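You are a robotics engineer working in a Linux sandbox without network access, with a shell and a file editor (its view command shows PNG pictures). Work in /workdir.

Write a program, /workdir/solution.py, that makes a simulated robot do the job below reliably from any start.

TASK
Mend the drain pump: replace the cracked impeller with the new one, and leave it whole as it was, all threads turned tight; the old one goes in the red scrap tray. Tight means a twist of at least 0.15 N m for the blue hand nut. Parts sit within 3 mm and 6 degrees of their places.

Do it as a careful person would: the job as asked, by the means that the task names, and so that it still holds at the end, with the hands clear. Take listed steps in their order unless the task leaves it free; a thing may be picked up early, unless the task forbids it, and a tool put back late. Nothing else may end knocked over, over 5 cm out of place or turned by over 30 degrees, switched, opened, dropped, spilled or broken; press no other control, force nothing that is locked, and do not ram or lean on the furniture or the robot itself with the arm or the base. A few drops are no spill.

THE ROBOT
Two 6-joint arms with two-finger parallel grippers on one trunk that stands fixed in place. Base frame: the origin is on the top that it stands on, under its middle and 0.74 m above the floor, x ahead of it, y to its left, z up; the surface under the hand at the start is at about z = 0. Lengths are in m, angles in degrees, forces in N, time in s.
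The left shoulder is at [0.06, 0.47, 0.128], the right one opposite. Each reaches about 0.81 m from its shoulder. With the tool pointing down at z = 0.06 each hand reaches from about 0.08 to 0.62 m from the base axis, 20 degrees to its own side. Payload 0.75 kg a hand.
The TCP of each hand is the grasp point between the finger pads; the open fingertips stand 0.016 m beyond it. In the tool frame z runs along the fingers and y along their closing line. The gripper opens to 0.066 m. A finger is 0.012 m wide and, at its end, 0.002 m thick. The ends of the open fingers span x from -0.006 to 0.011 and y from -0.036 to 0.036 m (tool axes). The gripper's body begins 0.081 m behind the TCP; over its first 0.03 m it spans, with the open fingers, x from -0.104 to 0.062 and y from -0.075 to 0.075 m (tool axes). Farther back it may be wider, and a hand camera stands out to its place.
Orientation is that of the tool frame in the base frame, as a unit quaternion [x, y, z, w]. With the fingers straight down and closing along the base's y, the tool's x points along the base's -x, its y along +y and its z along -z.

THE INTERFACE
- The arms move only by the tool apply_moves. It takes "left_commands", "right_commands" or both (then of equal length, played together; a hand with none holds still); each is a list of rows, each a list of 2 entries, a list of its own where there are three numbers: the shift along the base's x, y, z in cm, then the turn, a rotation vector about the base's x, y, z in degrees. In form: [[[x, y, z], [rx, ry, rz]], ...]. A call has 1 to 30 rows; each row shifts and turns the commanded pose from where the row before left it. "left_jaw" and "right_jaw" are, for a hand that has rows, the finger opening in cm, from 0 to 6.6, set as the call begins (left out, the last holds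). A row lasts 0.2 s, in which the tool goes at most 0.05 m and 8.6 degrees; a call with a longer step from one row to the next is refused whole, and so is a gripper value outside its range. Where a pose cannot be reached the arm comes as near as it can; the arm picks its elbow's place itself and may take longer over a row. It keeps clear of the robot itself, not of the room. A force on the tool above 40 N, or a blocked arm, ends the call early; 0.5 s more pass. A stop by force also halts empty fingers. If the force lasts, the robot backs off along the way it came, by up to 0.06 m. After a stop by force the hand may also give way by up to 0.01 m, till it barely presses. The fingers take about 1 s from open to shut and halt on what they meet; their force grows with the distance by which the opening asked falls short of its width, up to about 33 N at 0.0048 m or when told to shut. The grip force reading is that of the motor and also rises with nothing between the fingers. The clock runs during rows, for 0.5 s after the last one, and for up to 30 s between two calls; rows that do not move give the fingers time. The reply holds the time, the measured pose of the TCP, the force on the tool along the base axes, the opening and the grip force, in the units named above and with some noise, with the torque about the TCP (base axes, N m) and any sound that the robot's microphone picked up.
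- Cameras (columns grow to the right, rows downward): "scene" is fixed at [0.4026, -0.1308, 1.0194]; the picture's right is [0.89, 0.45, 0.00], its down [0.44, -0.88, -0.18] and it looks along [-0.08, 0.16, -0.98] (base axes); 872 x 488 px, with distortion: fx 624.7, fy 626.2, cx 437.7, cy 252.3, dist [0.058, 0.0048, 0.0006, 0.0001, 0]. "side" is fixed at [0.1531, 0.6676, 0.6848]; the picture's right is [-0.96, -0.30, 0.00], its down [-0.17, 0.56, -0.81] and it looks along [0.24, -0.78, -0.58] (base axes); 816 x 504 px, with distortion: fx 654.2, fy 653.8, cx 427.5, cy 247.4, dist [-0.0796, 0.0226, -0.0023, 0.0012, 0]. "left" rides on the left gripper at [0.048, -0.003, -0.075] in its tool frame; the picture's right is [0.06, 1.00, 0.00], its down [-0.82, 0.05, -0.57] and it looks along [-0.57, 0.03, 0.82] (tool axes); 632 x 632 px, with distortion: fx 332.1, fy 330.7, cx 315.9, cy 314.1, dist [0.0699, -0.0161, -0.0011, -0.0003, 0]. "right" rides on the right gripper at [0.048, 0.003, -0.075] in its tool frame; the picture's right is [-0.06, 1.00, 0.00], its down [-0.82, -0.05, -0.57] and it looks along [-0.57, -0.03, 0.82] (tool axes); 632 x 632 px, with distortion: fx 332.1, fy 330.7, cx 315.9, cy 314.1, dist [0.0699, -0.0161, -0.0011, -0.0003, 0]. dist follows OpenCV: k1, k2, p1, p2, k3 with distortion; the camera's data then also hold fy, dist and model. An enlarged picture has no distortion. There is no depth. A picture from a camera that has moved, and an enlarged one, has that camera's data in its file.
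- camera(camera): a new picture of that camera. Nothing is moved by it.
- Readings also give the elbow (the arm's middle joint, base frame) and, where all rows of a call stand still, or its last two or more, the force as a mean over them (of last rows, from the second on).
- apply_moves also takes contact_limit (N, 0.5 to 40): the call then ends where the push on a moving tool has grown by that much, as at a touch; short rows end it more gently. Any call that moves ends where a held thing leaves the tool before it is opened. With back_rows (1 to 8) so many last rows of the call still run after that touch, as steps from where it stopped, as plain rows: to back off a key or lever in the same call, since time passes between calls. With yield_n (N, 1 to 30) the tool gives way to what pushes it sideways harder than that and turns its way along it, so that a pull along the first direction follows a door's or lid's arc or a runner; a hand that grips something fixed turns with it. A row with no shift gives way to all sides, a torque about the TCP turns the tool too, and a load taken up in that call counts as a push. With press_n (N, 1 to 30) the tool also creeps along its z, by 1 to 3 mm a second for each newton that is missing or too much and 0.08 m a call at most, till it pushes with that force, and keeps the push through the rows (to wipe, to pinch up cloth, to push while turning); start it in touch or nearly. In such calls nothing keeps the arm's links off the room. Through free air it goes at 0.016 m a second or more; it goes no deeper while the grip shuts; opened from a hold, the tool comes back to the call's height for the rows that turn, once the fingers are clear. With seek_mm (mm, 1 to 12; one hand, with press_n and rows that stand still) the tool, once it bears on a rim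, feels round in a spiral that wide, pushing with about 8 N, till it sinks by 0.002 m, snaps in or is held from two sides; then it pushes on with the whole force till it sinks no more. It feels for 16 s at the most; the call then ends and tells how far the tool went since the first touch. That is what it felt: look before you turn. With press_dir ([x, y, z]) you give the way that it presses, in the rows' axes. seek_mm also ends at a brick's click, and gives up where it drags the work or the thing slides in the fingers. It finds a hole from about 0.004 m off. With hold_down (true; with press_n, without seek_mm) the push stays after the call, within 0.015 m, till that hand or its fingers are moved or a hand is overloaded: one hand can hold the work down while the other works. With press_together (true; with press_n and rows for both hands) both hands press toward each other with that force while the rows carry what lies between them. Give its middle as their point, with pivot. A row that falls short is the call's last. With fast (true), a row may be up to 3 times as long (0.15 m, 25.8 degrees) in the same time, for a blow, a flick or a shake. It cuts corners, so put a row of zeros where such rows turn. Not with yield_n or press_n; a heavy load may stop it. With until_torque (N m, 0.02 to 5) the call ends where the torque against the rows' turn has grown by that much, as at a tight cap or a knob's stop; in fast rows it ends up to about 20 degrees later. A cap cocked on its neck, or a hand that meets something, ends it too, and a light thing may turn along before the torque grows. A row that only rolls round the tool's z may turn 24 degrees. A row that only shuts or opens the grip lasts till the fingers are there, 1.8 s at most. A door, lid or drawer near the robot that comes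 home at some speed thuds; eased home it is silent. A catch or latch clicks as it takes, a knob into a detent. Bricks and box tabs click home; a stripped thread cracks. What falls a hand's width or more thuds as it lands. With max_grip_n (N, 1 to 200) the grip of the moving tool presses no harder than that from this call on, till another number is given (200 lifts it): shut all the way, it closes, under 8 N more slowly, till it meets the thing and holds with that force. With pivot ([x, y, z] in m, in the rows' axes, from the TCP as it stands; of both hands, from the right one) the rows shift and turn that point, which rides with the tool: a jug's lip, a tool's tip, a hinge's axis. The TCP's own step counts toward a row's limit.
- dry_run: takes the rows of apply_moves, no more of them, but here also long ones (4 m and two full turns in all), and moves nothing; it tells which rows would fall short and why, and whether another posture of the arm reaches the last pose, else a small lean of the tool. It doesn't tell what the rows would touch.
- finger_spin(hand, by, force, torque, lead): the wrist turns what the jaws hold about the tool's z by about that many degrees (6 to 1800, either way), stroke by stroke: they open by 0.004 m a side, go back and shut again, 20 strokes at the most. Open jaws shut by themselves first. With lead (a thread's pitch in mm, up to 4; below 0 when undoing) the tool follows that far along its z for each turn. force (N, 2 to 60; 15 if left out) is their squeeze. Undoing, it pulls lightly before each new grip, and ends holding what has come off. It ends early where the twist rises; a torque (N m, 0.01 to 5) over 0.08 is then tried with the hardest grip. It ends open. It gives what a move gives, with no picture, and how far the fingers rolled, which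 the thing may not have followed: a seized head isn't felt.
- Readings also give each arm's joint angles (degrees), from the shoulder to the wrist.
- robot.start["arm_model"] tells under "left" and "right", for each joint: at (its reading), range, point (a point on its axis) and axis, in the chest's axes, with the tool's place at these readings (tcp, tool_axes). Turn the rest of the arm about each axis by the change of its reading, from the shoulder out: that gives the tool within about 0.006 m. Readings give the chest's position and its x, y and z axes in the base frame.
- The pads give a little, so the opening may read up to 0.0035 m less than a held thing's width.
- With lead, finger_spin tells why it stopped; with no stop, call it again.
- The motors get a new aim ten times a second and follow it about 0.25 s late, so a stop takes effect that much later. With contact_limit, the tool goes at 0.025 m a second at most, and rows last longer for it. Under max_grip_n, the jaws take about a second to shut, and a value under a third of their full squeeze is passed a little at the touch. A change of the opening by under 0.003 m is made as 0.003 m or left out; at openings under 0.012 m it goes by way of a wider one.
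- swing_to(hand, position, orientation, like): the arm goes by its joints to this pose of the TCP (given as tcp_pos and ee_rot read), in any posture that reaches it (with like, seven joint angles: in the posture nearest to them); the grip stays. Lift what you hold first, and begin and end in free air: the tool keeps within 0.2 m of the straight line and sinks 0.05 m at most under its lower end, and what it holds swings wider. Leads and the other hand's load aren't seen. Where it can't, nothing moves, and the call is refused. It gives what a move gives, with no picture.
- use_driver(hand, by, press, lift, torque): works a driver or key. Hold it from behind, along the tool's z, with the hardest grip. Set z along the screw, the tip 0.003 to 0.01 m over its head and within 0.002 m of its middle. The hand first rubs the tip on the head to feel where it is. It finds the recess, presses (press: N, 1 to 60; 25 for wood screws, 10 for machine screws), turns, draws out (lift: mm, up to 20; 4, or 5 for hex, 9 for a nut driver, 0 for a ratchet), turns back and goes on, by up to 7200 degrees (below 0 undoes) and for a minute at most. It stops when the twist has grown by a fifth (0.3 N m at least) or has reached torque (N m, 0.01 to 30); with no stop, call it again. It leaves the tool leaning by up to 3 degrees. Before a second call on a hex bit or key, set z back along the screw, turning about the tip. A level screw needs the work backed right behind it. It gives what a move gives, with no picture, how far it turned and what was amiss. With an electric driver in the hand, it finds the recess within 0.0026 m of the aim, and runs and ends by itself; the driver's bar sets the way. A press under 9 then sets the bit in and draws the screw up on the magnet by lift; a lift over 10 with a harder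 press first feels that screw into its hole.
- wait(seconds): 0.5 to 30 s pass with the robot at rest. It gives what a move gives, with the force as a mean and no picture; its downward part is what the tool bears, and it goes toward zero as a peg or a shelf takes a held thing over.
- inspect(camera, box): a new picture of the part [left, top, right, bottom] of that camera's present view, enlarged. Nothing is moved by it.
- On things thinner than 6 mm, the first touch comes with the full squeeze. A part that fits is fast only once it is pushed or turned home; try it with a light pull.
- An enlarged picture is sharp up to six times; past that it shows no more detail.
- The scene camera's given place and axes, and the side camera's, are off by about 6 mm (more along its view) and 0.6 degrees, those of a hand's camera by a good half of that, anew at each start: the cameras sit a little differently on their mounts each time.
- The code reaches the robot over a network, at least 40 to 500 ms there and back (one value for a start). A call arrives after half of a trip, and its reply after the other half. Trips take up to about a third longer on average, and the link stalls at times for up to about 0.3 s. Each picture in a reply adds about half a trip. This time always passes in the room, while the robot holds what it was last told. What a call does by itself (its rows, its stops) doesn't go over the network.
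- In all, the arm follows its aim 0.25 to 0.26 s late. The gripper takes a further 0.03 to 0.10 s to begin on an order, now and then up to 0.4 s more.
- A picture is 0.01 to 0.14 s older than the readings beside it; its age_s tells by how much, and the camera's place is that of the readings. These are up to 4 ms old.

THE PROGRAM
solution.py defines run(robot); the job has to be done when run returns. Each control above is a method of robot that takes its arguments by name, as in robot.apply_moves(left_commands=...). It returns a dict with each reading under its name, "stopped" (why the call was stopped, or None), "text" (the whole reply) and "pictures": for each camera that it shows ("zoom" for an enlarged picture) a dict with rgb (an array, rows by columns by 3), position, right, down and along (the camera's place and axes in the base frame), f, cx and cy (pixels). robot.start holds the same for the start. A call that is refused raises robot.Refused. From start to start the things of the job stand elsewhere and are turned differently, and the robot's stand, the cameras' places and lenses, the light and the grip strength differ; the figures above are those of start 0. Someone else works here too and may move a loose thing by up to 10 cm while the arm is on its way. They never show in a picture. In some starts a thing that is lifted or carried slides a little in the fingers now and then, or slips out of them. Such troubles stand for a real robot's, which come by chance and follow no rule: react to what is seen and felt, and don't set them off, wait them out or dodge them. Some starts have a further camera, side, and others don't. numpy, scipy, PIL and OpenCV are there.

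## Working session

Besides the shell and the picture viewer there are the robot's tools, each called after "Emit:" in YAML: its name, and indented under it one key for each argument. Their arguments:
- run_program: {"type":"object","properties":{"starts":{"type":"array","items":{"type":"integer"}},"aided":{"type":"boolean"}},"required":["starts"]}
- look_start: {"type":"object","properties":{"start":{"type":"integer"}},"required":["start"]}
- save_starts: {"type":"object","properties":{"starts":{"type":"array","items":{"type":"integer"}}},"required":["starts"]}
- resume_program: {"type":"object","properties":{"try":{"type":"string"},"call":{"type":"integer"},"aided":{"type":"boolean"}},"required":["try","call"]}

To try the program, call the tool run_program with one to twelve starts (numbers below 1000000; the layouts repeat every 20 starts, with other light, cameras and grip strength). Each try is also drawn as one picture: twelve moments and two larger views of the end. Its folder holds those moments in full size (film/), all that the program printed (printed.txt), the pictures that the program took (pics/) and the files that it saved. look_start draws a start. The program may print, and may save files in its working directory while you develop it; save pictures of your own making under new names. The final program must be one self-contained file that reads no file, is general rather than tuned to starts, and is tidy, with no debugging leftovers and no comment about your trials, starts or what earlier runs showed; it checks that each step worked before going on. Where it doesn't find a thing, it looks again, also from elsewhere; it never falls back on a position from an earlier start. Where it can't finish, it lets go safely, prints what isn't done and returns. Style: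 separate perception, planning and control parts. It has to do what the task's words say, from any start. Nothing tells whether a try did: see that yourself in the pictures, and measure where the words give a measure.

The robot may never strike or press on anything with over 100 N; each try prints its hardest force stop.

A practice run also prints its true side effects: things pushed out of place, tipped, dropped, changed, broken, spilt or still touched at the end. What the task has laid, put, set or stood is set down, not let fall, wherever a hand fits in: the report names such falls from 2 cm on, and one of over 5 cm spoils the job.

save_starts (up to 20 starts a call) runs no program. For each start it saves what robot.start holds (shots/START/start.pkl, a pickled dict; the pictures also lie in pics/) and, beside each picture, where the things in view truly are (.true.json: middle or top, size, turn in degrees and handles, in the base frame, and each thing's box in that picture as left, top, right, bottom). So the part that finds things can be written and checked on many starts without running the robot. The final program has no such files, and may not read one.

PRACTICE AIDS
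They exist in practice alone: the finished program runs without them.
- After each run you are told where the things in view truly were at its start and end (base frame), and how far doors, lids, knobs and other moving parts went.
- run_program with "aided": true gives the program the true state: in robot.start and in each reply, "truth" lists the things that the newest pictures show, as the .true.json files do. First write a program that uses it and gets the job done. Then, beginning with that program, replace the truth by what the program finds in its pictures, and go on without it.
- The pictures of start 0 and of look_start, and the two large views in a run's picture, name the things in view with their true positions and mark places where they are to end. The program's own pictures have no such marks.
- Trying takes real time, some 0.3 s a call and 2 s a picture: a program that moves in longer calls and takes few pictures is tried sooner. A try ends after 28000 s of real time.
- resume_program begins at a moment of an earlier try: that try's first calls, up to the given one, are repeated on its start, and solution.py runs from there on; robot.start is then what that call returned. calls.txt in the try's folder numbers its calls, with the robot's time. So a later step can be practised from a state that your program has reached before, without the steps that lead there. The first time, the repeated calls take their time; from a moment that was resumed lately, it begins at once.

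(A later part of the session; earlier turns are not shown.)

View /workdir/v/m.png

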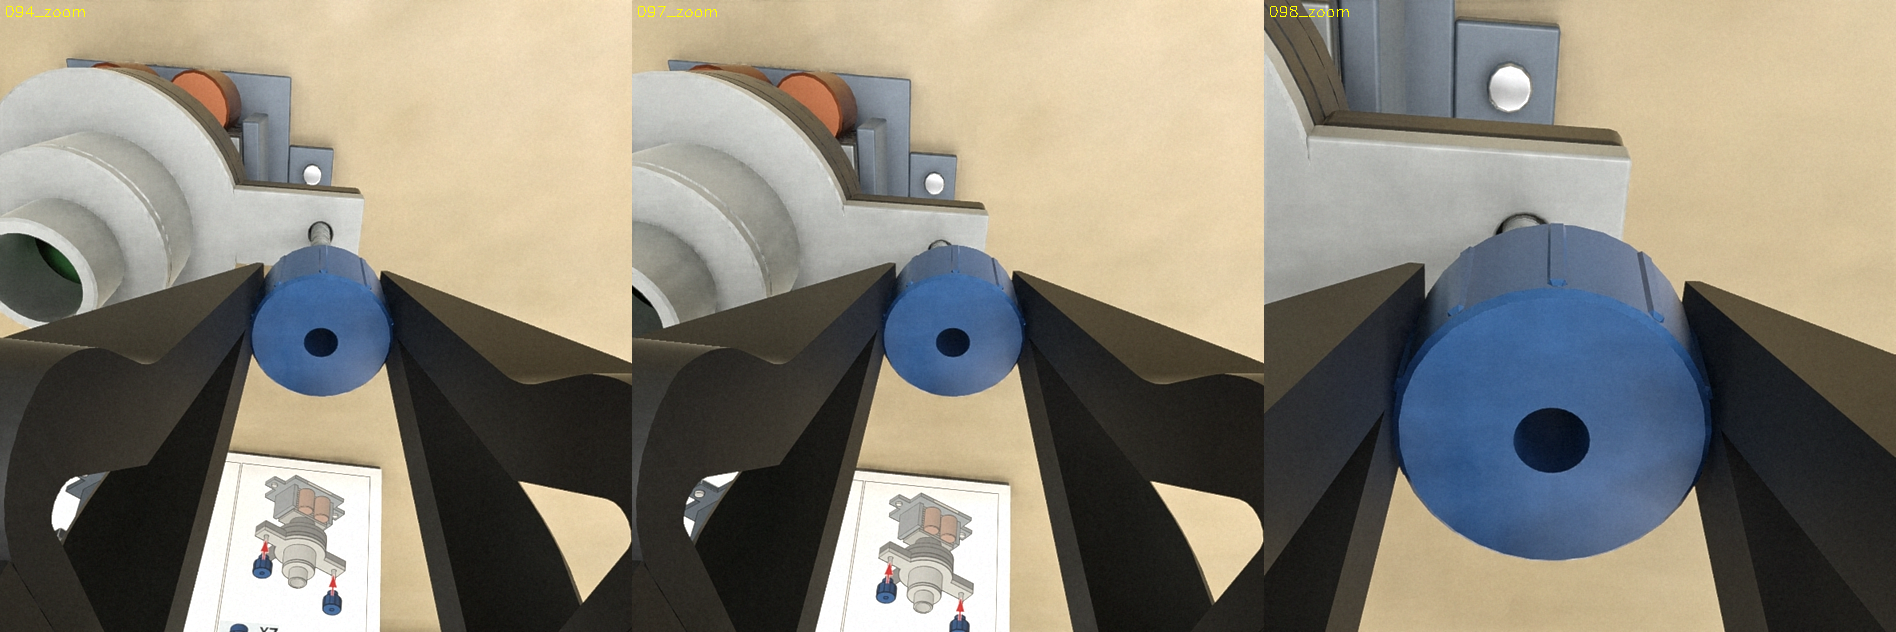

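```bash
cd /workdir; ls -la . dev runs v | head -120; wc -l dev/*.py; cat solution.py
```

```text
.:
total 36
drwxr-xr-x  8 agent agent 4096 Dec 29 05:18 .
drwxr-xr-x 22 root  root  4096 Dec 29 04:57 ..
drwxr-xr-x  3 agent agent 4096 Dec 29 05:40 dev
drwxr-xr-x  2 agent agent 4096 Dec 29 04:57 pics
drwxr-xr-x 11 agent agent 4096 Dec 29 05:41 runs
drwxr-xr-x 22 agent agent 4096 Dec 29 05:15 shots
-rw-r--r--  1 agent agent  830 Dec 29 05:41 solution.py
drwxr-xr-x  3 agent agent 4096 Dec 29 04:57 start0
drwxr-xr-x  2 agent agent 4096 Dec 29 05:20 v

dev:
total 80
drwxr-xr-x 3 agent agent  4096 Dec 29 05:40 .
drwxr-xr-x 8 agent agent  4096 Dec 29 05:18 ..
-rw-r--r-- 1 agent agent  2682 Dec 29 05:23 Ts.pkl
drwxr-xr-x 2 agent agent  4096 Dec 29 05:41 __pycache__
-rw-r--r-- 1 agent agent  6823 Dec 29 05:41 ctl.py
-rw-r--r-- 1 agent agent 12055 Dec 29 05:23 fit.py
-rw-r--r-- 1 agent agent  2685 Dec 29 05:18 kin.py
-rw-r--r-- 1 agent agent  2135 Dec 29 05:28 models.py
-rw-r--r-- 1 agent agent   733 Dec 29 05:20 mont.py
-rw-r--r-- 1 agent agent  1134 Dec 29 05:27 plot.py
-rw-r--r-- 1 agent agent  2048 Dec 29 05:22 t1.py
-rw-r--r-- 1 agent agent  2047 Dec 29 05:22 t2.py
-rw-r--r-- 1 agent agent   865 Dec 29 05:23 t3.py
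-rw-r--r-- 1 agent agent  3188 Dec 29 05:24 t4.py
-rw-r--r-- 1 agent agent   817 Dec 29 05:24 t5.py
-rw-r--r-- 1 agent agent   545 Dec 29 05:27 t6.py
-rw-r--r-- 1 agent agent   811 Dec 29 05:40 t7.py

runs:
total 44
drwxr-xr-x 11 agent agent 4096 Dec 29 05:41 .
drwxr-xr-x  8 agent agent 4096 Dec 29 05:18 ..
drwxr-xr-x  4 agent agent 4096 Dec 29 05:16 002_start0
drwxr-xr-x  4 agent agent 4096 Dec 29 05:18 003_start0
drwxr-xr-x  4 agent agent 4096 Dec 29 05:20 004_start0
drwxr-xr-x  4 agent agent 4096 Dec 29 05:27 005_start0
drwxr-xr-x  4 agent agent 4096 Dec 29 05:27 005_start5
drwxr-xr-x  4 agent agent 4096 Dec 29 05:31 006_start5
drwxr-xr-x  4 agent agent 4096 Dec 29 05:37 007_start5
drwxr-xr-x  4 agent agent 4096 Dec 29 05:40 008_start5
drwxr-xr-x  4 agent agent 4096 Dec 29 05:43 009_start5

v:
total 12740
drwxr-xr-x 2 agent agent    4096 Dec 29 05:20 .
drwxr-xr-x 8 agent agent    4096 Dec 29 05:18 ..
-rw-r--r-- 1 agent agent 2693138 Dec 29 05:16 card.png
-rw-r--r-- 1 agent agent 1721001 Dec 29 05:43 m.png
-rw-r--r-- 1 agent agent 1959403 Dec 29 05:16 pump.png
-rw-r--r-- 1 agent agent 3249104 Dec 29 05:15 scenes0.png
-rw-r--r-- 1 agent agent 3401025 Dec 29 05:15 scenes1.png
  104 dev/ctl.py
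  210 dev/fit.py
   60 dev/kin.py
   44 dev/models.py
   14 dev/mont.py
   19 dev/plot.py
   34 dev/t1.py
   25 dev/t2.py
   13 dev/t3.py
   46 dev/t4.py
   12 dev/t5.py
   11 dev/t6.py
   12 dev/t7.py
  604 total
import sys; sys.path.insert(0,'/workdir/dev')
from ctl import *
def run(robot):
    L=Hand(robot,'left'); R=Hand(robot,'right')
    R.go(pose(DOWN,[0.25,-0.3,0.3]))
    P=trans(0.28,0.1,0); S=pump()
    at=lambda x,y,z,yaw=0: P@pose(Rz(yaw)@DOWN,np.array([x,y,z])*1e-3)
    L.go(at(-30,0,220)); L.locate(S,P,True)
    L.go(at(0,66,160),jaw=0.042); L.locate(S,P)
    L.settle(at(0,66,145),verbose=True)
    L.go(at(0,66,125),step=0.01); L.settle(at(0,66,125),verbose=True); L.locate(S,P)
    unscrew(L,at(0,66,125)[:3,3])
    truth(robot,'nut')
    L.go(trans(0,0,0.03)@L.true(),step=0.005); print(hshort(L.true()))
    L.go(at(0,66,165,50)); L.go(at(0,66,165,0)); L.snap(tag='nut held'); truth(robot,'nut')
    L.go(at(0,66,150,0)); L.snap(tag='nut held'); L.snap(tag='nut held',box=(220,140,440,360))
    L.grip(0)
    save(L,R)
```

```bash
cd /workdir/dev; cat kin.py fit.py
```

```text
import numpy as np, pickle
from scipy.spatial.transform import Rotation as Rot
J=[0,1,3,4,5,6]
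DOWN=np.diag([-1.,1,-1])
def rotv(v): return Rot.from_rotvec(v).as_matrix()
def logR(R): return Rot.from_matrix(R).as_rotvec()
def Rz(a): return rotv([0,0,np.radians(a)])
def pose(R,p):
    T=np.eye(4); T[:3,:3]=R; T[:3,3]=p; return T
def inv(T):
    return pose(T[:3,:3].T,-T[:3,:3].T@T[:3,3])
def ortho(R):
    u,_,v=np.linalg.svd(R); return u@v
class Kin:
    def __init__(s,start,side):
        m=start['arm_model'][side]; c=np.array([0,0,start['chest position'][2]])
        s.q0=np.radians(np.array(m['at'])[J]); s.pt=np.array(m['point'])[J]+c
        s.ax=np.array(m['axis'])[J]; s.ax/=np.linalg.norm(s.ax,axis=1)[:,None]
        s.T0=pose(ortho(np.array(m['tool_axes']).T),np.array(m['tcp'])+c)
        s.lim=np.radians(np.array(m['range'])[J])
    def fk(s,q,jac=False):
        T=np.eye(4); A=[];P=[]
        for i in range(6):
            A.append(T[:3,:3]@s.ax[i]); P.append(T[:3,:3]@s.pt[i]+T[:3,3])
            R=rotv(s.ax[i]*(q[i]-s.q0[i])); T=T@pose(R,s.pt[i]-R@s.pt[i])
        T=T@s.T0
        if not jac: return T
        A=np.array(A);P=np.array(P)
        return T,np.vstack([np.cross(A,T[:3,3]-P).T,A.T])
    def ik(s,T,q):
        q=np.array(q,float)
        for _ in range(50):
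            C,Jm=s.fk(q,True)
            e=np.r_[T[:3,3]-C[:3,3],logR(T[:3,:3]@C[:3,:3].T)]
            if np.abs(e).max()<1e-7: break
            d=np.linalg.solve(Jm.T@Jm+1e-6*np.eye(6),Jm.T@e)
            q+=d*min(1,0.3/np.abs(d).max())
        return q
class Arm:
    def __init__(s,robot,side,cmd=None):
        s.robot=robot; s.side=side; s.kin=Kin(robot.start,side); s.r=robot.start
        s.cmd=s.read() if cmd is None else cmd
        if cmd is None: s.cmd[:3,:3]=DOWN
    def read(s):
        return pose(Rot.from_quat(s.r[s.side+'_ee_rot']).as_matrix(),s.r[s.side+'_tcp_pos'])
    def q(s): return np.radians(np.array(s.r[s.side+'_joint angles'])[J])
    def go(s,T,step=0.03,ang=8,jaw=None,hold=0,**k):
        d=T[:3,3]-s.cmd[:3,3]; w=np.degrees(logR(T[:3,:3]@s.cmd[:3,:3].T))
        n=int(max(1,np.ceil(np.linalg.norm(d)/step),np.ceil(np.linalg.norm(w)/ang)))
        rows=[[list(d*100/n),list(w/n)]]*n+[[[0,0,0],[0,0,0]]]*hold
        if jaw is not None: k[s.side+'_jaw']=jaw*100
        while rows:
            s.r=s.robot.apply_moves(**{s.side+'_commands':rows[:30]},**k); rows=rows[30:]
            if s.r['stopped']: print('STOP',s.r['stopped']); break
        s.cmd=T.copy()
        return s.r
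def project(p,X):
    d=np.atleast_2d(X)-p['position']
    x=d@p['right'];y=d@p['down'];z=d@p['along']
    return np.c_[p['cx']+p['f']*x/z,p['cy']+p.get('fy',p['f'])*y/z]
import numpy as np, cv2
from kin import rotv,logR,pose,inv,ortho
MM=1e-3
class Cyl:
    def __init__(s,r,z0,z1,x=0,y=0,hole=0,edges='tbsh',n=None):
        s.r,s.z0,s.z1,s.x,s.y,s.hole=[v*MM for v in (r,z0,z1,x,y,hole)]; s.edges=edges
        s.n=n or int(16+3*round(r)); s.ns=max(2,int(round((z1-z0)/3)))
    def samples(s,eye):
        P=[];D=[]
        for key,r,z in (('t',s.r,s.z1),('b',s.r,s.z0),('h',s.hole,s.z1)):
            if key in s.edges and r>0:
                a=(np.arange(s.n)+.5)*2*np.pi/s.n
                P.append(np.c_[s.x+r*np.cos(a),s.y+r*np.sin(a),np.full(s.n,z)]); D.append(np.c_[-np.sin(a),np.cos(a),0*a])
        if 's' in s.edges:
            d=np.hypot(eye[0]-s.x,eye[1]-s.y); a0=np.arctan2(eye[1]-s.y,eye[0]-s.x); da=np.arccos(min(s.r/d,1))
            z=s.z0+(np.arange(s.ns)+.5)/s.ns*(s.z1-s.z0)
            for a in (a0-da,a0+da):
                k=1 if d>s.r*1.05 else 0
                P.append(np.c_[np.full(s.ns,s.x+k*s.r*np.cos(a)),np.full(s.ns,s.y+k*s.r*np.sin(a)),z]); D.append(np.tile([0,0,1.],(s.ns,1)))
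        if not P: return np.zeros((0,3)),np.zeros((0,3))
        return np.vstack(P),np.vstack(D)
    def holds(s,P,m):
        r=np.hypot(P[:,0]-s.x,P[:,1]-s.y)
        return (r<s.r-m)&((r>s.hole+m)|(s.hole==0))&(P[:,2]>s.z0-m/3)&(P[:,2]<s.z1+m/3)
    def blocks(s,eye,P,m):
        d=P-eye; ox,oy=eye[0]-s.x,eye[1]-s.y
        a=d[:,0]**2+d[:,1]**2+1e-15; b=ox*d[:,0]+oy*d[:,1]
        def span(r):
            q=b*b-a*(ox*ox+oy*oy-r*r); w=np.sqrt(np.maximum(q,0))
            return (-b-w)/a,(-b+w)/a
        dz=np.where(np.abs(d[:,2])<1e-12,1e-12,d[:,2])
        u,v=(s.z0+m-eye[2])/dz,(s.z1-m-eye[2])/dz
        t0,t1=span(s.r-m)
        lo=np.maximum(np.maximum(t0,np.minimum(u,v)),0); hi=np.minimum(np.minimum(t1,np.maximum(u,v)),1)
        hit=lo<hi
        if s.hole:
            h0,h1=span(s.hole+m); hit&=~((h0<=lo)&(h1>=hi))
        return hit
class Box:
    def __init__(s,x0,x1,y0,y1,z0,z1,edges='tbs'):
        s.lo=np.array([x0,y0,z0])*MM; s.hi=np.array([x1,y1,z1])*MM; s.edges=edges
        s.n=[max(2,int(round(v/3))) for v in (x1-x0,y1-y0,z1-z0)]
    def samples(s,eye):
        P=[];D=[]; ends=(s.lo,s.hi)
        for ax in range(3):
            u,v=[k for k in range(3) if k!=ax]
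            for i in (0,1):
                for j in (0,1):
                    if ('s' if ax==2 else 'bt'[j]) not in s.edges: continue
                    n=s.n[ax]; p=np.zeros((n,3)); p[:,u]=ends[i][u]; p[:,v]=ends[j][v]
                    p[:,ax]=s.lo[ax]+(np.arange(n)+.5)/n*(s.hi[ax]-s.lo[ax])
                    P.append(p); D.append(np.tile(np.eye(3)[ax],(n,1)))
        if not P: return np.zeros((0,3)),np.zeros((0,3))
        return np.vstack(P),np.vstack(D)
    def holds(s,P,m):
        g=np.array([m,m,-m/3]); return ((P>s.lo+g)&(P<s.hi-g)).all(1)
    def blocks(s,eye,P,m):
        d=P-eye; d=np.where(np.abs(d)<1e-12,1e-12,d)
        u,v=(s.lo+m-eye)/d,(s.hi-m-eye)/d
        return np.maximum(np.minimum(u,v).max(1),0)<np.minimum(np.maximum(u,v).min(1),1)
def apply(T,P): return P@T[:3,:3].T+T[:3,3]
def outline(solids,T):
    eye=inv(T)[:3,3]
    S=[s.samples(eye) for s in solids]
    return np.vstack([a for a,b in S]),np.vstack([b for a,b in S]),np.concatenate([np.full(len(a),i) for i,(a,b) in enumerate(S)])
def visible(solids,T,P,others=()):
    eye=inv(T)[:3,3]; ok=np.ones(len(P),bool)
    for s in solids: ok&=~s.holds(P,3e-4)&~s.blocks(eye,P,1e-4)
    for sol,To in others:
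        Ti=inv(To); Q=apply(Ti@T,P)
        for s in sol: ok&=~s.blocks(Ti[:3,3],Q,-5e-4)
    return ok
class View:
    def __init__(s,p):
        s.f=np.array([p['f'],p.get('fy',p['f'])]); s.c=np.array([p['cx'],p['cy']])+OFF
        s.T=pose(ortho(np.array([p['right'],p['down'],p['along']]).T),p['position'])
        s.rgb=p['rgb']; s.h,s.w=s.rgb.shape[:2]
        s.img=cv2.GaussianBlur(np.sqrt(s.rgb.astype(np.float32)+8)*24,(0,0),0.8)
    def px(s,X): return X[:,:2]/np.maximum(X[:,2:],1e-4)*s.f+s.c
    def normals(s,X,D):
        t=s.px(X+1e-4*D)-s.px(X); t/=np.linalg.norm(t,axis=1)[:,None]+1e-12
        return np.c_[-t[:,1],t[:,0]]
    def inside(s,u,m=3): return (u[:,0]>m)&(u[:,0]<s.w-1-m)&(u[:,1]>m)&(u[:,1]<s.h-1-m)
    def find(s,u,n,reach):
        k=np.arange(-reach-2,reach+2.1,0.5); t=np.c_[n[:,1],-n[:,0]]
        prof=0
        for side in (-1.5,0,1.5):
            g=(u+side*t)[:,None,:]+k[None,:,None]*n[:,None,:]
            prof=prof+cv2.remap(s.img,g[...,0].astype(np.float32),g[...,1].astype(np.float32),cv2.INTER_CUBIC,borderMode=cv2.BORDER_REPLICATE)/3
        g=np.linalg.norm(prof[:,2:]-prof[:,:-2],axis=2); k=k[1:-1]
        a,b,c=g[:,:-2],g[:,1:-1],g[:,2:]; k=k[1:-1]
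        peak=(b>a)&(b>=c)&(b>3)
        score=np.where(peak,np.sqrt(np.minimum(b,40))*np.exp(-0.5*(k/(0.6*reach))**2),0)
        j=score.argmax(1); i=np.arange(len(u)); a,b,c=a[i,j],b[i,j],c[i,j]
        off=k[j]+0.25*(a-c)/np.minimum(a-2*b+c,-1e-6)
        return np.where(score[i,j]>0,off,0),np.where(score[i,j]>0,np.minimum(b/15,1),0)
OFF=np.array([-0.5,-0.5])
def nudge(T,x,c):
    R=rotv(x[3:]); return pose(R,c-R@c+x[:3])@T
def match(view,solids,T,reach,others=(),mask=None):
    P,D,idx=outline(solids,T); X=apply(T,P); u=view.px(X)
    ok=visible(solids,T,P,others)&view.inside(u)&(X[:,2]>0.02)
    if mask is not None:
        v=np.clip(np.round(u),0,[view.w-1,view.h-1]).astype(int); ok&=~mask[v[:,1],v[:,0]]
    sel=np.flatnonzero(ok); n=view.normals(X[sel],D[sel]@T[:3,:3].T)
    off,w=view.find(u[sel],n,reach)
    return sel,P[sel],u[sel]+off[:,None]*n,n,w,off
def fit(view,solids,T,reaches=(12,8,5,3,2,2),others=(),mask=None,sig=(0.02,0.1)):
    T0=T.copy()
    for reach in reaches:
        sel,P,u,n,w,off=match(view,solids,T,reach,others,mask)
        for _ in range(4):
            X=apply(T,P); c=X.mean(0); r=((u-view.px(X))*n).sum(1)
            g=np.c_[n*view.f/X[:,2:],-((view.px(X)-view.c)*n).sum(1)/X[:,2]]
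            Jm=np.c_[g,np.cross(X-c,g)]; W=w/(1+(r/(0.2*reach))**2)**2
            H=Jm.T@(W[:,None]*Jm)+np.diag(np.repeat(1/np.array(sig)**2,3))
            T=nudge(T,np.linalg.solve(H,Jm.T@(W*r)),c)
    return T,float(np.mean((np.abs(r)<1)&(w>0))),len(r)
def coarse(view,solids,T,reach=45,mask=None):
    P,D,idx=outline(solids,T); X=apply(T,P); u=view.px(X); ok=visible(solids,T,P)&view.inside(u,-reach)&(X[:,2]>0.02)
    n=view.normals(X[ok],D[ok]@T[:3,:3].T); u=np.round(u[ok]/2).astype(int)
    im=cv2.GaussianBlur(cv2.resize(view.img,None,fx=.5,fy=.5,interpolation=cv2.INTER_AREA),(0,0),1.2)
    gx,gy=cv2.Sobel(im,-1,1,0)/8,cv2.Sobel(im,-1,0,1)/8
    xx,xy,yy=(gx*gx).sum(2),(gx*gy).sum(2),(gy*gy).sum(2); t=xx+yy+60
    R=reach//2; pad=2*R+2
    A,B=np.pad((xx-yy)/t,pad),np.pad(2*xy/t,pad)
    S=np.zeros((2*R+1,2*R+1))
    for (x,y),(a,b) in zip(u+pad,n):
        S+=(a*a-b*b)*A[y-R:y+R+1,x-R:x+R+1]+2*a*b*B[y-R:y+R+1,x-R:x+R+1]
    j,i=np.unravel_index(S.argmax(),S.shape); d=2*np.array([i-R,j-R])
    c=X[ok].mean(0); c2=c+np.r_[d/view.f*c[2],0]
    w=np.cross(c,c2)/np.linalg.norm(c)/np.linalg.norm(c2)
    return pose(rotv(w),[0,0,0])@T
def draw(view,bodies,k=2,mask=None):
    im=cv2.resize(view.rgb[...,::-1],None,fx=k,fy=k,interpolation=cv2.INTER_CUBIC)
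    for i,(solids,T) in enumerate(bodies):
        sel,P,u,n,w,off=match(view,solids,T,2,[b for j,b in enumerate(bodies) if j!=i],mask)
        for p,o,ww in zip(view.px(apply(T,P)),off,w):
            cv2.circle(im,tuple(np.round(((p+.5)*k-.5)*16).astype(int)),20,(0,255,0) if ww>0 and abs(o)<0.7 else (0,0,255),-1,cv2.LINE_AA,4)
    return im
def orient_maps(view):
    if not hasattr(view,'om'):
        im=cv2.GaussianBlur(cv2.resize(view.img,None,fx=.5,fy=.5,interpolation=cv2.INTER_AREA),(0,0),1.2)
        gx,gy=cv2.Sobel(im,-1,1,0)/8,cv2.Sobel(im,-1,0,1)/8
        xx,xy,yy=(gx*gx).sum(2),(gx*gy).sum(2),(gy*gy).sum(2); t=xx+yy+30
        view.om=((xx-yy)/t,2*xy/t)
    return view.om
def search(view,solids,T,reach=60,mask=None,rolls=(-6,-3,0,3,6),scales=(0.94,0.97,1,1.03,1.06),keep=4,others=()):
    P,D,idx=outline(solids,T); ok=visible(solids,T,P); P,D=P[ok],D[ok]
    A,B=orient_maps(view)
    if mask is not None:
        m=~mask[::2,::2][:A.shape[0],:A.shape[1]]; A=A*m;B=B*m
    R=reach//2; pad=2*R+2; A,B=np.pad(A,pad),np.pad(B,pad)
    X=apply(T,P); near=view.inside(view.px(X),-reach)&(X[:,2]>0.02); c=X[near].mean(0); ax=c/np.linalg.norm(c); out=[]
    P,D=P[near],D[near]; st=max(1,len(P)//300); P,D=P[::st],D[::st]
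    for ro in rolls:
        for sc in scales:
            Tk=nudge(T,np.r_[c*(sc-1),ax*np.radians(ro)],c); X=apply(Tk,P); u=view.px(X); ok=view.inside(u,-reach+2)
            n=view.normals(X[ok],D[ok]@Tk[:3,:3].T); u=np.round(u[ok]/2).astype(int)
            S=np.zeros((2*R+1,2*R+1),np.float32)
            for (x,y),(a,b) in zip(u+pad,n.astype(np.float32)):
                S+=(a*a-b*b)*A[y-R:y+R+1,x-R:x+R+1]+2*a*b*B[y-R:y+R+1,x-R:x+R+1]
            j,i=np.unravel_index(S.argmax(),S.shape); d=2*np.array([i-R,j-R])
            c2=c+np.r_[d/view.f*c[2],0]; w=np.cross(c,c2)/np.linalg.norm(c)/np.linalg.norm(c2)
            out.append((S.max(),pose(rotv(w),[0,0,0])@Tk))
    out.sort(key=lambda o:-o[0])
    res=[fit(view,solids,Tk,(16,12,8,5,3,2),others,mask) for s,Tk in out[:keep]]
    return max(res,key=lambda r:r[1])
def darkmask(view):
    g=view.rgb.astype(np.float32).mean(2); m=(cv2.GaussianBlur(g,(0,0),1.5)<0.42*np.percentile(g,80)).astype(np.uint8)
    m=cv2.morphologyEx(m,cv2.MORPH_OPEN,np.ones((15,15),np.uint8))
    n,lab=cv2.connectedComponents(m); keep=set(lab[-1,:])|set(lab[300:,0])|set(lab[300:,-1]); keep.discard(0)
    return cv2.dilate(np.isin(lab,list(keep)).astype(np.uint8),np.ones((11,11),np.uint8))>0
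def bundle(views,Ts,model,p,free,masks,reaches=(6,4,3,2,2),others=None,verbose=True):
    p=dict(p); Ts=list(Ts); nf=len(free)
    for reach in reaches:
        S=model(p); M=[match(v,S,T,reach,others[i] if others else (),m) for i,(v,T,m) in enumerate(zip(views,Ts,masks))]
        cnt=[(getattr(s,'n'),getattr(s,'ns',0)) for s in S]
        def build(p):
            S=model(p)
            for s,(n,ns) in zip(S,cnt): s.n=n; s.ns=ns
            return S
        for it in range(3):
            N=nf+6*len(views); H=np.zeros((N,N)); g=np.zeros(N); S=build(p); Sk=[build({**p,k:p[k]+0.01}) for k in free]; cs=[]; rs=[]
            for i,(v,T,(sel,P,u,n,w,off)) in enumerate(zip(views,Ts,M)):
                X=apply(T,outline(S,T)[0][sel]); c=X.mean(0); cs.append(c); r=((u-v.px(X))*n).sum(1); rs.append(r[w>0])
                G=np.c_[n*v.f/X[:,2:],-((v.px(X)-v.c)*n).sum(1)/X[:,2]]
                Jm=np.zeros((len(r),N)); Jm[:,nf+6*i:nf+6*i+6]=np.c_[G,np.cross(X-c,G)]
                for k in range(nf): Jm[:,k]=((apply(T,outline(Sk[k],T)[0][sel])-X)*G).sum(1)/0.01
                W=w/(1+(r/(0.25*reach))**2)**2; H+=Jm.T@(W[:,None]*Jm); g+=Jm.T@(W*r)
            H+=np.diag(np.r_[np.full(nf,0.2),np.tile([2500]*3+[100]*3,len(views))]); x=np.linalg.solve(H,g)
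            for k in range(nf): p[free[k]]+=x[k]
            Ts=[nudge(T,x[nf+6*i:nf+6*i+6],cs[i]) for i,T in enumerate(Ts)]
        r=np.concatenate(rs)
    sd=np.sqrt(np.diag(np.linalg.inv(H)))[:nf]
    if verbose: print('med|r|',np.median(np.abs(r)).round(3),'in',np.mean(np.abs(r)<1).round(2),' '.join(f'{k}={p[k]:.2f}({s:.2f})' for k,s in zip(free,sd)))
    return p,Ts
class Lines:
    def __init__(s,segs,n=12): s.segs=np.array(segs,float)*MM; s.n=n
    def samples(s,eye):
        t=((np.arange(s.n)+1)/(s.n+1))[None,:,None]; a,b=s.segs[:,:1],s.segs[:,1:]
        d=(b-a)/np.linalg.norm(b-a,axis=2,keepdims=True)
        return (a+t*(b-a)).reshape(-1,3),np.repeat(d,s.n,1).reshape(-1,3)
    def holds(s,P,m): return np.zeros(len(P),bool)
    def blocks(s,eye,P,m): return np.zeros(len(P),bool)
def undist(p):
    if 'dist' not in p: return p
    K=np.array([[p['f'],0,p['cx']-.5],[0,p['fy'],p['cy']-.5],[0,0,1]]); q=dict(p)
    h,w=p['rgb'].shape[:2]; m1,m2=cv2.initUndistortRectifyMap(K,np.array(p['dist'],float),None,K,(w,h),cv2.CV_32FC1)
    q['rgb']=cv2.remap(p['rgb'],m1,m2,cv2.INTER_CUBIC,borderMode=cv2.BORDER_REPLICATE); del q['dist']; return q
```

```bash
cd /workdir/dev; cat models.py ctl.py mont.py
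```

```text
from fit import *
from scipy.spatial import ConvexHull
class Hull:
    def __init__(s,pts): s.eq=ConvexHull(np.array(pts)*MM).equations
    def samples(s,eye): return np.zeros((0,3)),np.zeros((0,3))
    def holds(s,P,m): return np.zeros(len(P),bool)
    def blocks(s,eye,P,m):
        a=s.eq[:,:3]@eye+s.eq[:,3]+m; b=(P-eye)@s.eq[:,:3].T; b=np.where(np.abs(b)<1e-12,1e-12,b); t=-a/b
        return np.maximum(np.where(b<0,t,0).max(1),0)<np.minimum(np.where(b>0,t,1).min(1),1)
def finger_edges(w):
    segs=[]
    for s in (-1,1):
        y=lambda d:s*(w/2+d)
        segs+=[((8.7,y(-.06),15.6),(-1.1,y(-.06),15.6)),((-1.1,y(-.06),15.6),(-16.3,y(4.17),-25.7)),((8.7,y(1.92),15.6),(15.9,y(17.85),-20.7))]
    return [Lines(segs,20)]
def fingers(w):
    out=[]
    for s in (-1,1):
        y=lambda d:s*(w/2+d)
        out.append(Hull([(x,y(d),z) for x,d,z in [(8.7,0,15.6),(8.7,2,15.6),(-1.1,0,15.6),(-1.1,2,15.6),(20,5.5,-40),(20,26,-40),(-28,7.5,-58),(-28,30,-58),(20,7.5,-58)]]))
        out.append(Hull([(x,y(d),z) for x,z in [(20,-40),(27,-46),(30,-54),(27,-64),(-20,-64),(-20,-50)] for d in (7,40)]))
    return out
def base():
    S=[Box(-12,12,-78,78,85.3,94.2,edges='tbs'),Cyl(40,72,94.2,hole=37,edges='tbs'),Cyl(39,72,76,edges='')]
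    S+=[Box(-40,40,-50,50,0,5.2),Box(-12,12,-72,72,0,5)]
    for s in (-1,1):
        S+=[Cyl(4.4,5,8.2,y=s*62,edges='t'),Cyl(12.5,5,47,x=-27,y=s*16,edges='')]
        a,b=sorted((s*35,s*41)); S+=[Box(-24,24,a,b,5,50,edges='')]
    S+=[Box(-20,20,-36,36,5,52,edges=''),Box(30,72,-25,-5,68,88,edges='')]
    return S
def shifted(S,dx=0,dy=0,dz=0):
    import copy
    out=copy.deepcopy(S); d=np.array([dx,dy,dz])*MM
    for s in out:
        if isinstance(s,Cyl): s.x+=d[0]; s.y+=d[1]; s.z0+=d[2]; s.z1+=d[2]
        else: s.lo+=d; s.hi+=d
    return out
COVER=[Cyl(40,0,5.1),Box(-12,12,-79,79,0,5.1),Cyl(24.35,5.1,35.8,edges='ts'),Cyl(13.35,35.8,53.8,hole=10.8,edges='tsh')]
NUT=[Cyl(13.4,10,26,hole=3.17,edges='tbh'),Cyl(7.5,0,10,edges='sb')]
def pump(cover=True,nuts=(-1,1)):
    S=base()
    if cover: S+=shifted(COVER,dz=94.2)
    for s in nuts: S+=shifted(NUT,dy=66*s,dz=99.8)
    return S
from kin import *; from models import *
np.set_printoptions(linewidth=200,suppress=True,precision=2)
PLAY=np.radians([0.15,1.1,0.55,0.13,0.28,0.15])
Z=[0,0,0]
LOG=[]
def trans(x,y,z): return pose(np.eye(3),[x,y,z])
def short(T): return f'{np.round(T[:3,3]*1e3,1)} r{np.round(np.degrees(logR(T[:3,:3])),1)}'
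def hshort(T): return f'{np.round(T[:3,3]*1e3,1)} lean{np.round(np.degrees(T[:2,2]),1)} yaw{np.degrees(np.arctan2(-T[0,1],T[1,1])):.0f}'
class Hand:
    def __init__(s,robot,side,state=None):
        s.robot=robot; s.side=side; s.kin=Kin(robot.start,side) if 'arm_model' in robot.start else None; s.r=robot.start
        s.dR=np.eye(3); s.dp=np.zeros(3); s.bias=np.radians([0,-0.4,0.1,0,-0.7,0]); s.jaw=0.066
        if state: s.__dict__.update(state); return
        s.cmd=pose(DOWN,s.read()[:3,3])
        v=View(undist(robot.start['pictures'][side])); s.nom=inv(s.read())@v.T
        T1,q,n=search(v,finger_edges(66),inv(s.nom),30,rolls=(0,),keep=3); s.eye=inv(T1); print(side,'eye',q,(s.eye-s.nom)[:3,3]*1e3)
    def state(s): return {k:getattr(s,k) for k in ('kin','dR','dp','bias','cmd','jaw','nom','eye')}
    def g(s,k): return s.r[s.side+'_'+k]
    def read(s): return pose(Rot.from_quat(s.g('ee_rot')).as_matrix(),s.g('tcp_pos'))
    def q(s): return s.kin.ik(s.read(),np.radians(np.array(s.g('joint angles'))[J]))
    def true(s): T=s.read(); return pose(s.dR@T[:3,:3],T[:3,3]+s.dp)
    def toread(s,T): return pose(s.dR.T@T[:3,:3],T[:3,3]-s.dp)
    def send(s,poses,jaw=None,**k):
        if jaw is not None: k[s.side+'_jaw']=jaw*100; s.jaw=jaw
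        rows=[]; C=s.cmd; ends=[]
        for N in poses:
            d=(N[:3,3]-C[:3,3])*100; w=np.degrees(logR(N[:3,:3]@C[:3,:3].T)); 
            pure=np.linalg.norm(np.cross(w,C[:3,2]))<0.05
            n=int(max(1,np.ceil(np.linalg.norm(d)/4.8),np.ceil(np.linalg.norm(w)/(23.5 if pure else 8.4))))
            for i in range(n):
                d=np.round((N[:3,3]-C[:3,3])*100/(n-i),2); w=np.round(np.degrees(logR(N[:3,:3]@C[:3,:3].T))/(n-i),2)
                C=pose(rotv(np.radians(w))@C[:3,:3],C[:3,3]+d/100); rows.append([d.tolist(),w.tolist()]); ends.append(C)
        for i in range(0,len(rows),30):
            s.r=s.robot.apply_moves(**{s.side+'_commands':rows[i:i+30]},**k); s.cmd=ends[:i+30][-1]
            if s.r['stopped']:
                print('STOP',s.r['stopped']); s.cmd=s.read(); break
        return s.r
    def grip(s,jaw,n=1,**k):
        s.send([s.cmd]*n,jaw,**k); return s.g('gripper_width'),s.g('finger_force')
    def lag(s): q=s.q(); return s.kin.ik(s.cmd,q)-q-s.bias
    def relax(s,**k): return s.send([s.kin.fk(s.q()+s.bias)],**k)
    def go(s,T,step=0.03,ang=6,jaw=None,learn=True,tol=0.1,**k):
        A=s.read(); B=s.toread(T); d=B[:3,3]-A[:3,3]; w=logR(B[:3,:3]@A[:3,:3].T)
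        n=int(max(1,np.ceil(np.linalg.norm(d)/step),np.ceil(np.degrees(np.linalg.norm(w))/ang)))
        q0=q=s.q(); poses=[]; sl=np.clip(s.lag(),-.6*PLAY,.6*PLAY); anchor=q.copy(); way=np.zeros(6)
        for i in range(1,n+1):
            q=s.kin.ik(pose(rotv(w*i/n)@A[:3,:3],A[:3,3]+d*i/n),q)
            mv=np.abs(q-anchor)>np.radians(tol)*np.array([.5,.7,1,1,1,1]); way=np.where(mv,np.sign(q-anchor),way); sl=np.where(mv,way*PLAY,sl); anchor=np.where(mv,q,anchor)
            poses.append(s.kin.fk(anchor+sl+s.bias))
        s.send(poses,jaw,**k)
        if learn and not s.r['stopped']:
            lag=s.lag(); moved=(way!=0)&(np.abs(s.q()-q0)>np.radians(0.1))
            s.bias=s.bias+0.6*np.where(moved,lag-way*PLAY,lag-np.clip(lag,-.7*PLAY,.7*PLAY))
        return s.r
    def settle(s,T,tol=0.0006,ztol=0.0015,n=8,verbose=False):
        for i in range(n):
            C=s.true(); e=T[:3,3]-C[:3,3]; a=np.degrees(np.linalg.norm(logR(T[:3,:3]@C[:3,:3].T)))
            if verbose: print('   settle',i,e*1e3,round(a,2),np.degrees(s.kin.ik(s.toread(T),s.q())-s.q()),np.degrees(s.bias))
            if np.hypot(*e[:2])<tol and abs(e[2])<ztol and a<0.8: break
            s.go(T)
        return i
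    def roll(s,deg,rise=0,rate=22,**k):
        n=int(np.ceil(abs(deg)/rate)); C=s.cmd
        return s.send([trans(0,0,rise*i/n)@C@pose(Rz(-deg*i/n),Z) for i in range(1,n+1)],**k)
    def j6(s): return s.g('joint angles')[6]
    def upright(s,xyz):
        R=s.true()[:3,:3]@DOWN; return pose(Rz(np.degrees(np.arctan2(R[1,0]-R[0,1],R[0,0]+R[1,1])))@DOWN,xyz)
    def snap(s,box=(66,20,566,520),tag=''):
        r=s.robot.inspect(camera=s.side,box=list(box)); p=r['pictures']['zoom']; v=View(p)
        v.read=v.T@inv(s.nom); v.w_=s.g('gripper_width')*1e3
        v.cam=pose(s.dR@v.read[:3,:3],v.read[:3,3]+s.dp)@s.eye
        v.fing=(fingers(v.w_),inv(s.eye))
        LOG.append(dict(tag=tag,side=s.side,pic=p,r={k:x for k,x in s.r.items() if k!='pictures'},truth=r.get('truth'),cam=v.cam,eye=s.eye,nom=s.nom))
        return v
    def locate(s,S,P,wide=False,others=(),tag='',**k):
        v=s.snap(tag=tag,**k); T=inv(v.cam)@P; o=[v.fing]+list(others)
        if wide: T,q,n=search(v,S,T,60,others=o)
        else: T,q,n=fit(v,S,T,(12,8,5,3,2,2),o)
        if q<0.6 and not wide: T,q,n=search(v,S,inv(v.cam)@P,30,others=o)
        true=P@inv(T)@inv(s.eye); s.dR=true[:3,:3]@v.read[:3,:3].T; s.dp=true[:3,3]-v.read[:3,3]; v.cam=true@s.eye; LOG[-1]['cam']=v.cam
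        print(f'locate {tag} q={q:.2f} n={n} dp',s.dp*1e3,'dR',np.degrees(logR(s.dR)),'at',hshort(true)); return v
def show(r,keys=('tcp_pos','gripper_width','finger_force','contact_force','wrist_torque'),side='left'):
    extra={k:v for k,v in r.items() if not k.startswith(('left_','right_','chest')) and k not in('text','pictures','truth')}
    print({k:r.get(side+'_'+k) for k in keys},np.round(r[side+'_joint angles'],1),extra)
def truth(robot,only='',cam='scene'):
    r=robot.inspect(camera=cam,box=[0,0,600,480])
    for t in r['truth']:
        if only in t['name'] and 'tray' not in t['name'] and 'leaflet' not in t['name']: print('    T',t['name'],t['centre'],t['yaw'],t['tilt'])
def save(*hands):
    pickle.dump(dict(log=LOG,hands=[h.state() for h in hands]),open('log.pkl','wb'))
def resume(robot,run):
    D=pickle.load(open(f'/workdir/runs/{run}/log.pkl','rb')); r=robot.wait(seconds=0.5); robot.start=r
    return [Hand(robot,s,st) for s,st in zip(('left','right'),D['hands'])]

def unscrew(L,c):
    for k in range(12):
        L.roll(-162-L.j6()); b=hshort(L.true())
        n=L.settle(L.upright(c+[0,0,0.0009*k]),tol=0.001,ztol=0.002,n=4)
        g=L.grip(0,max_grip_n=200); L.relax(); a=hshort(L.true())
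        L.roll(162-L.j6(),0.0009)
        z0=L.true()[2,3]; t=hshort(L.true()); f=L.g('contact_force'); L.go(trans(0,0,0.005)@L.true(),learn=False)
        dz=L.true()[2,3]-z0; print(k,'back',b,n,'held',a,g,'turned',t,f,'pull',round(dz*1e3,1),L.g('contact_force'),L.g('gripper_width'))
        if dz>0.0025: return True
        L.relax(); L.grip(0.042)
import sys,cv2,numpy as np
def mont(ims,out,cols=4,size=400,labels=None):
    t=[]
    for i,im in enumerate(ims):
        if isinstance(im,str): lab=im.split('/')[-1][:-4]; im=cv2.imread(im)
        else: lab=str(i)
        if labels: lab=labels[i]
        h,w=im.shape[:2]; k=size/max(h,w); c=np.zeros((size,size,3),np.uint8)
        r=cv2.resize(im,(int(w*k),int(h*k)),interpolation=cv2.INTER_AREA); c[:r.shape[0],:r.shape[1]]=r
        cv2.putText(c,lab,(4,16),0,0.5,(0,255,255),1); t.append(c)
    while len(t)%cols: t.append(np.zeros_like(t[0]))
    cv2.imwrite(out,np.vstack([np.hstack(t[i:i+cols]) for i in range(0,len(t),cols)]))
if __name__=='__main__':
    mont(sys.argv[4:],sys.argv[1],int(sys.argv[2]),int(sys.argv[3]))
```

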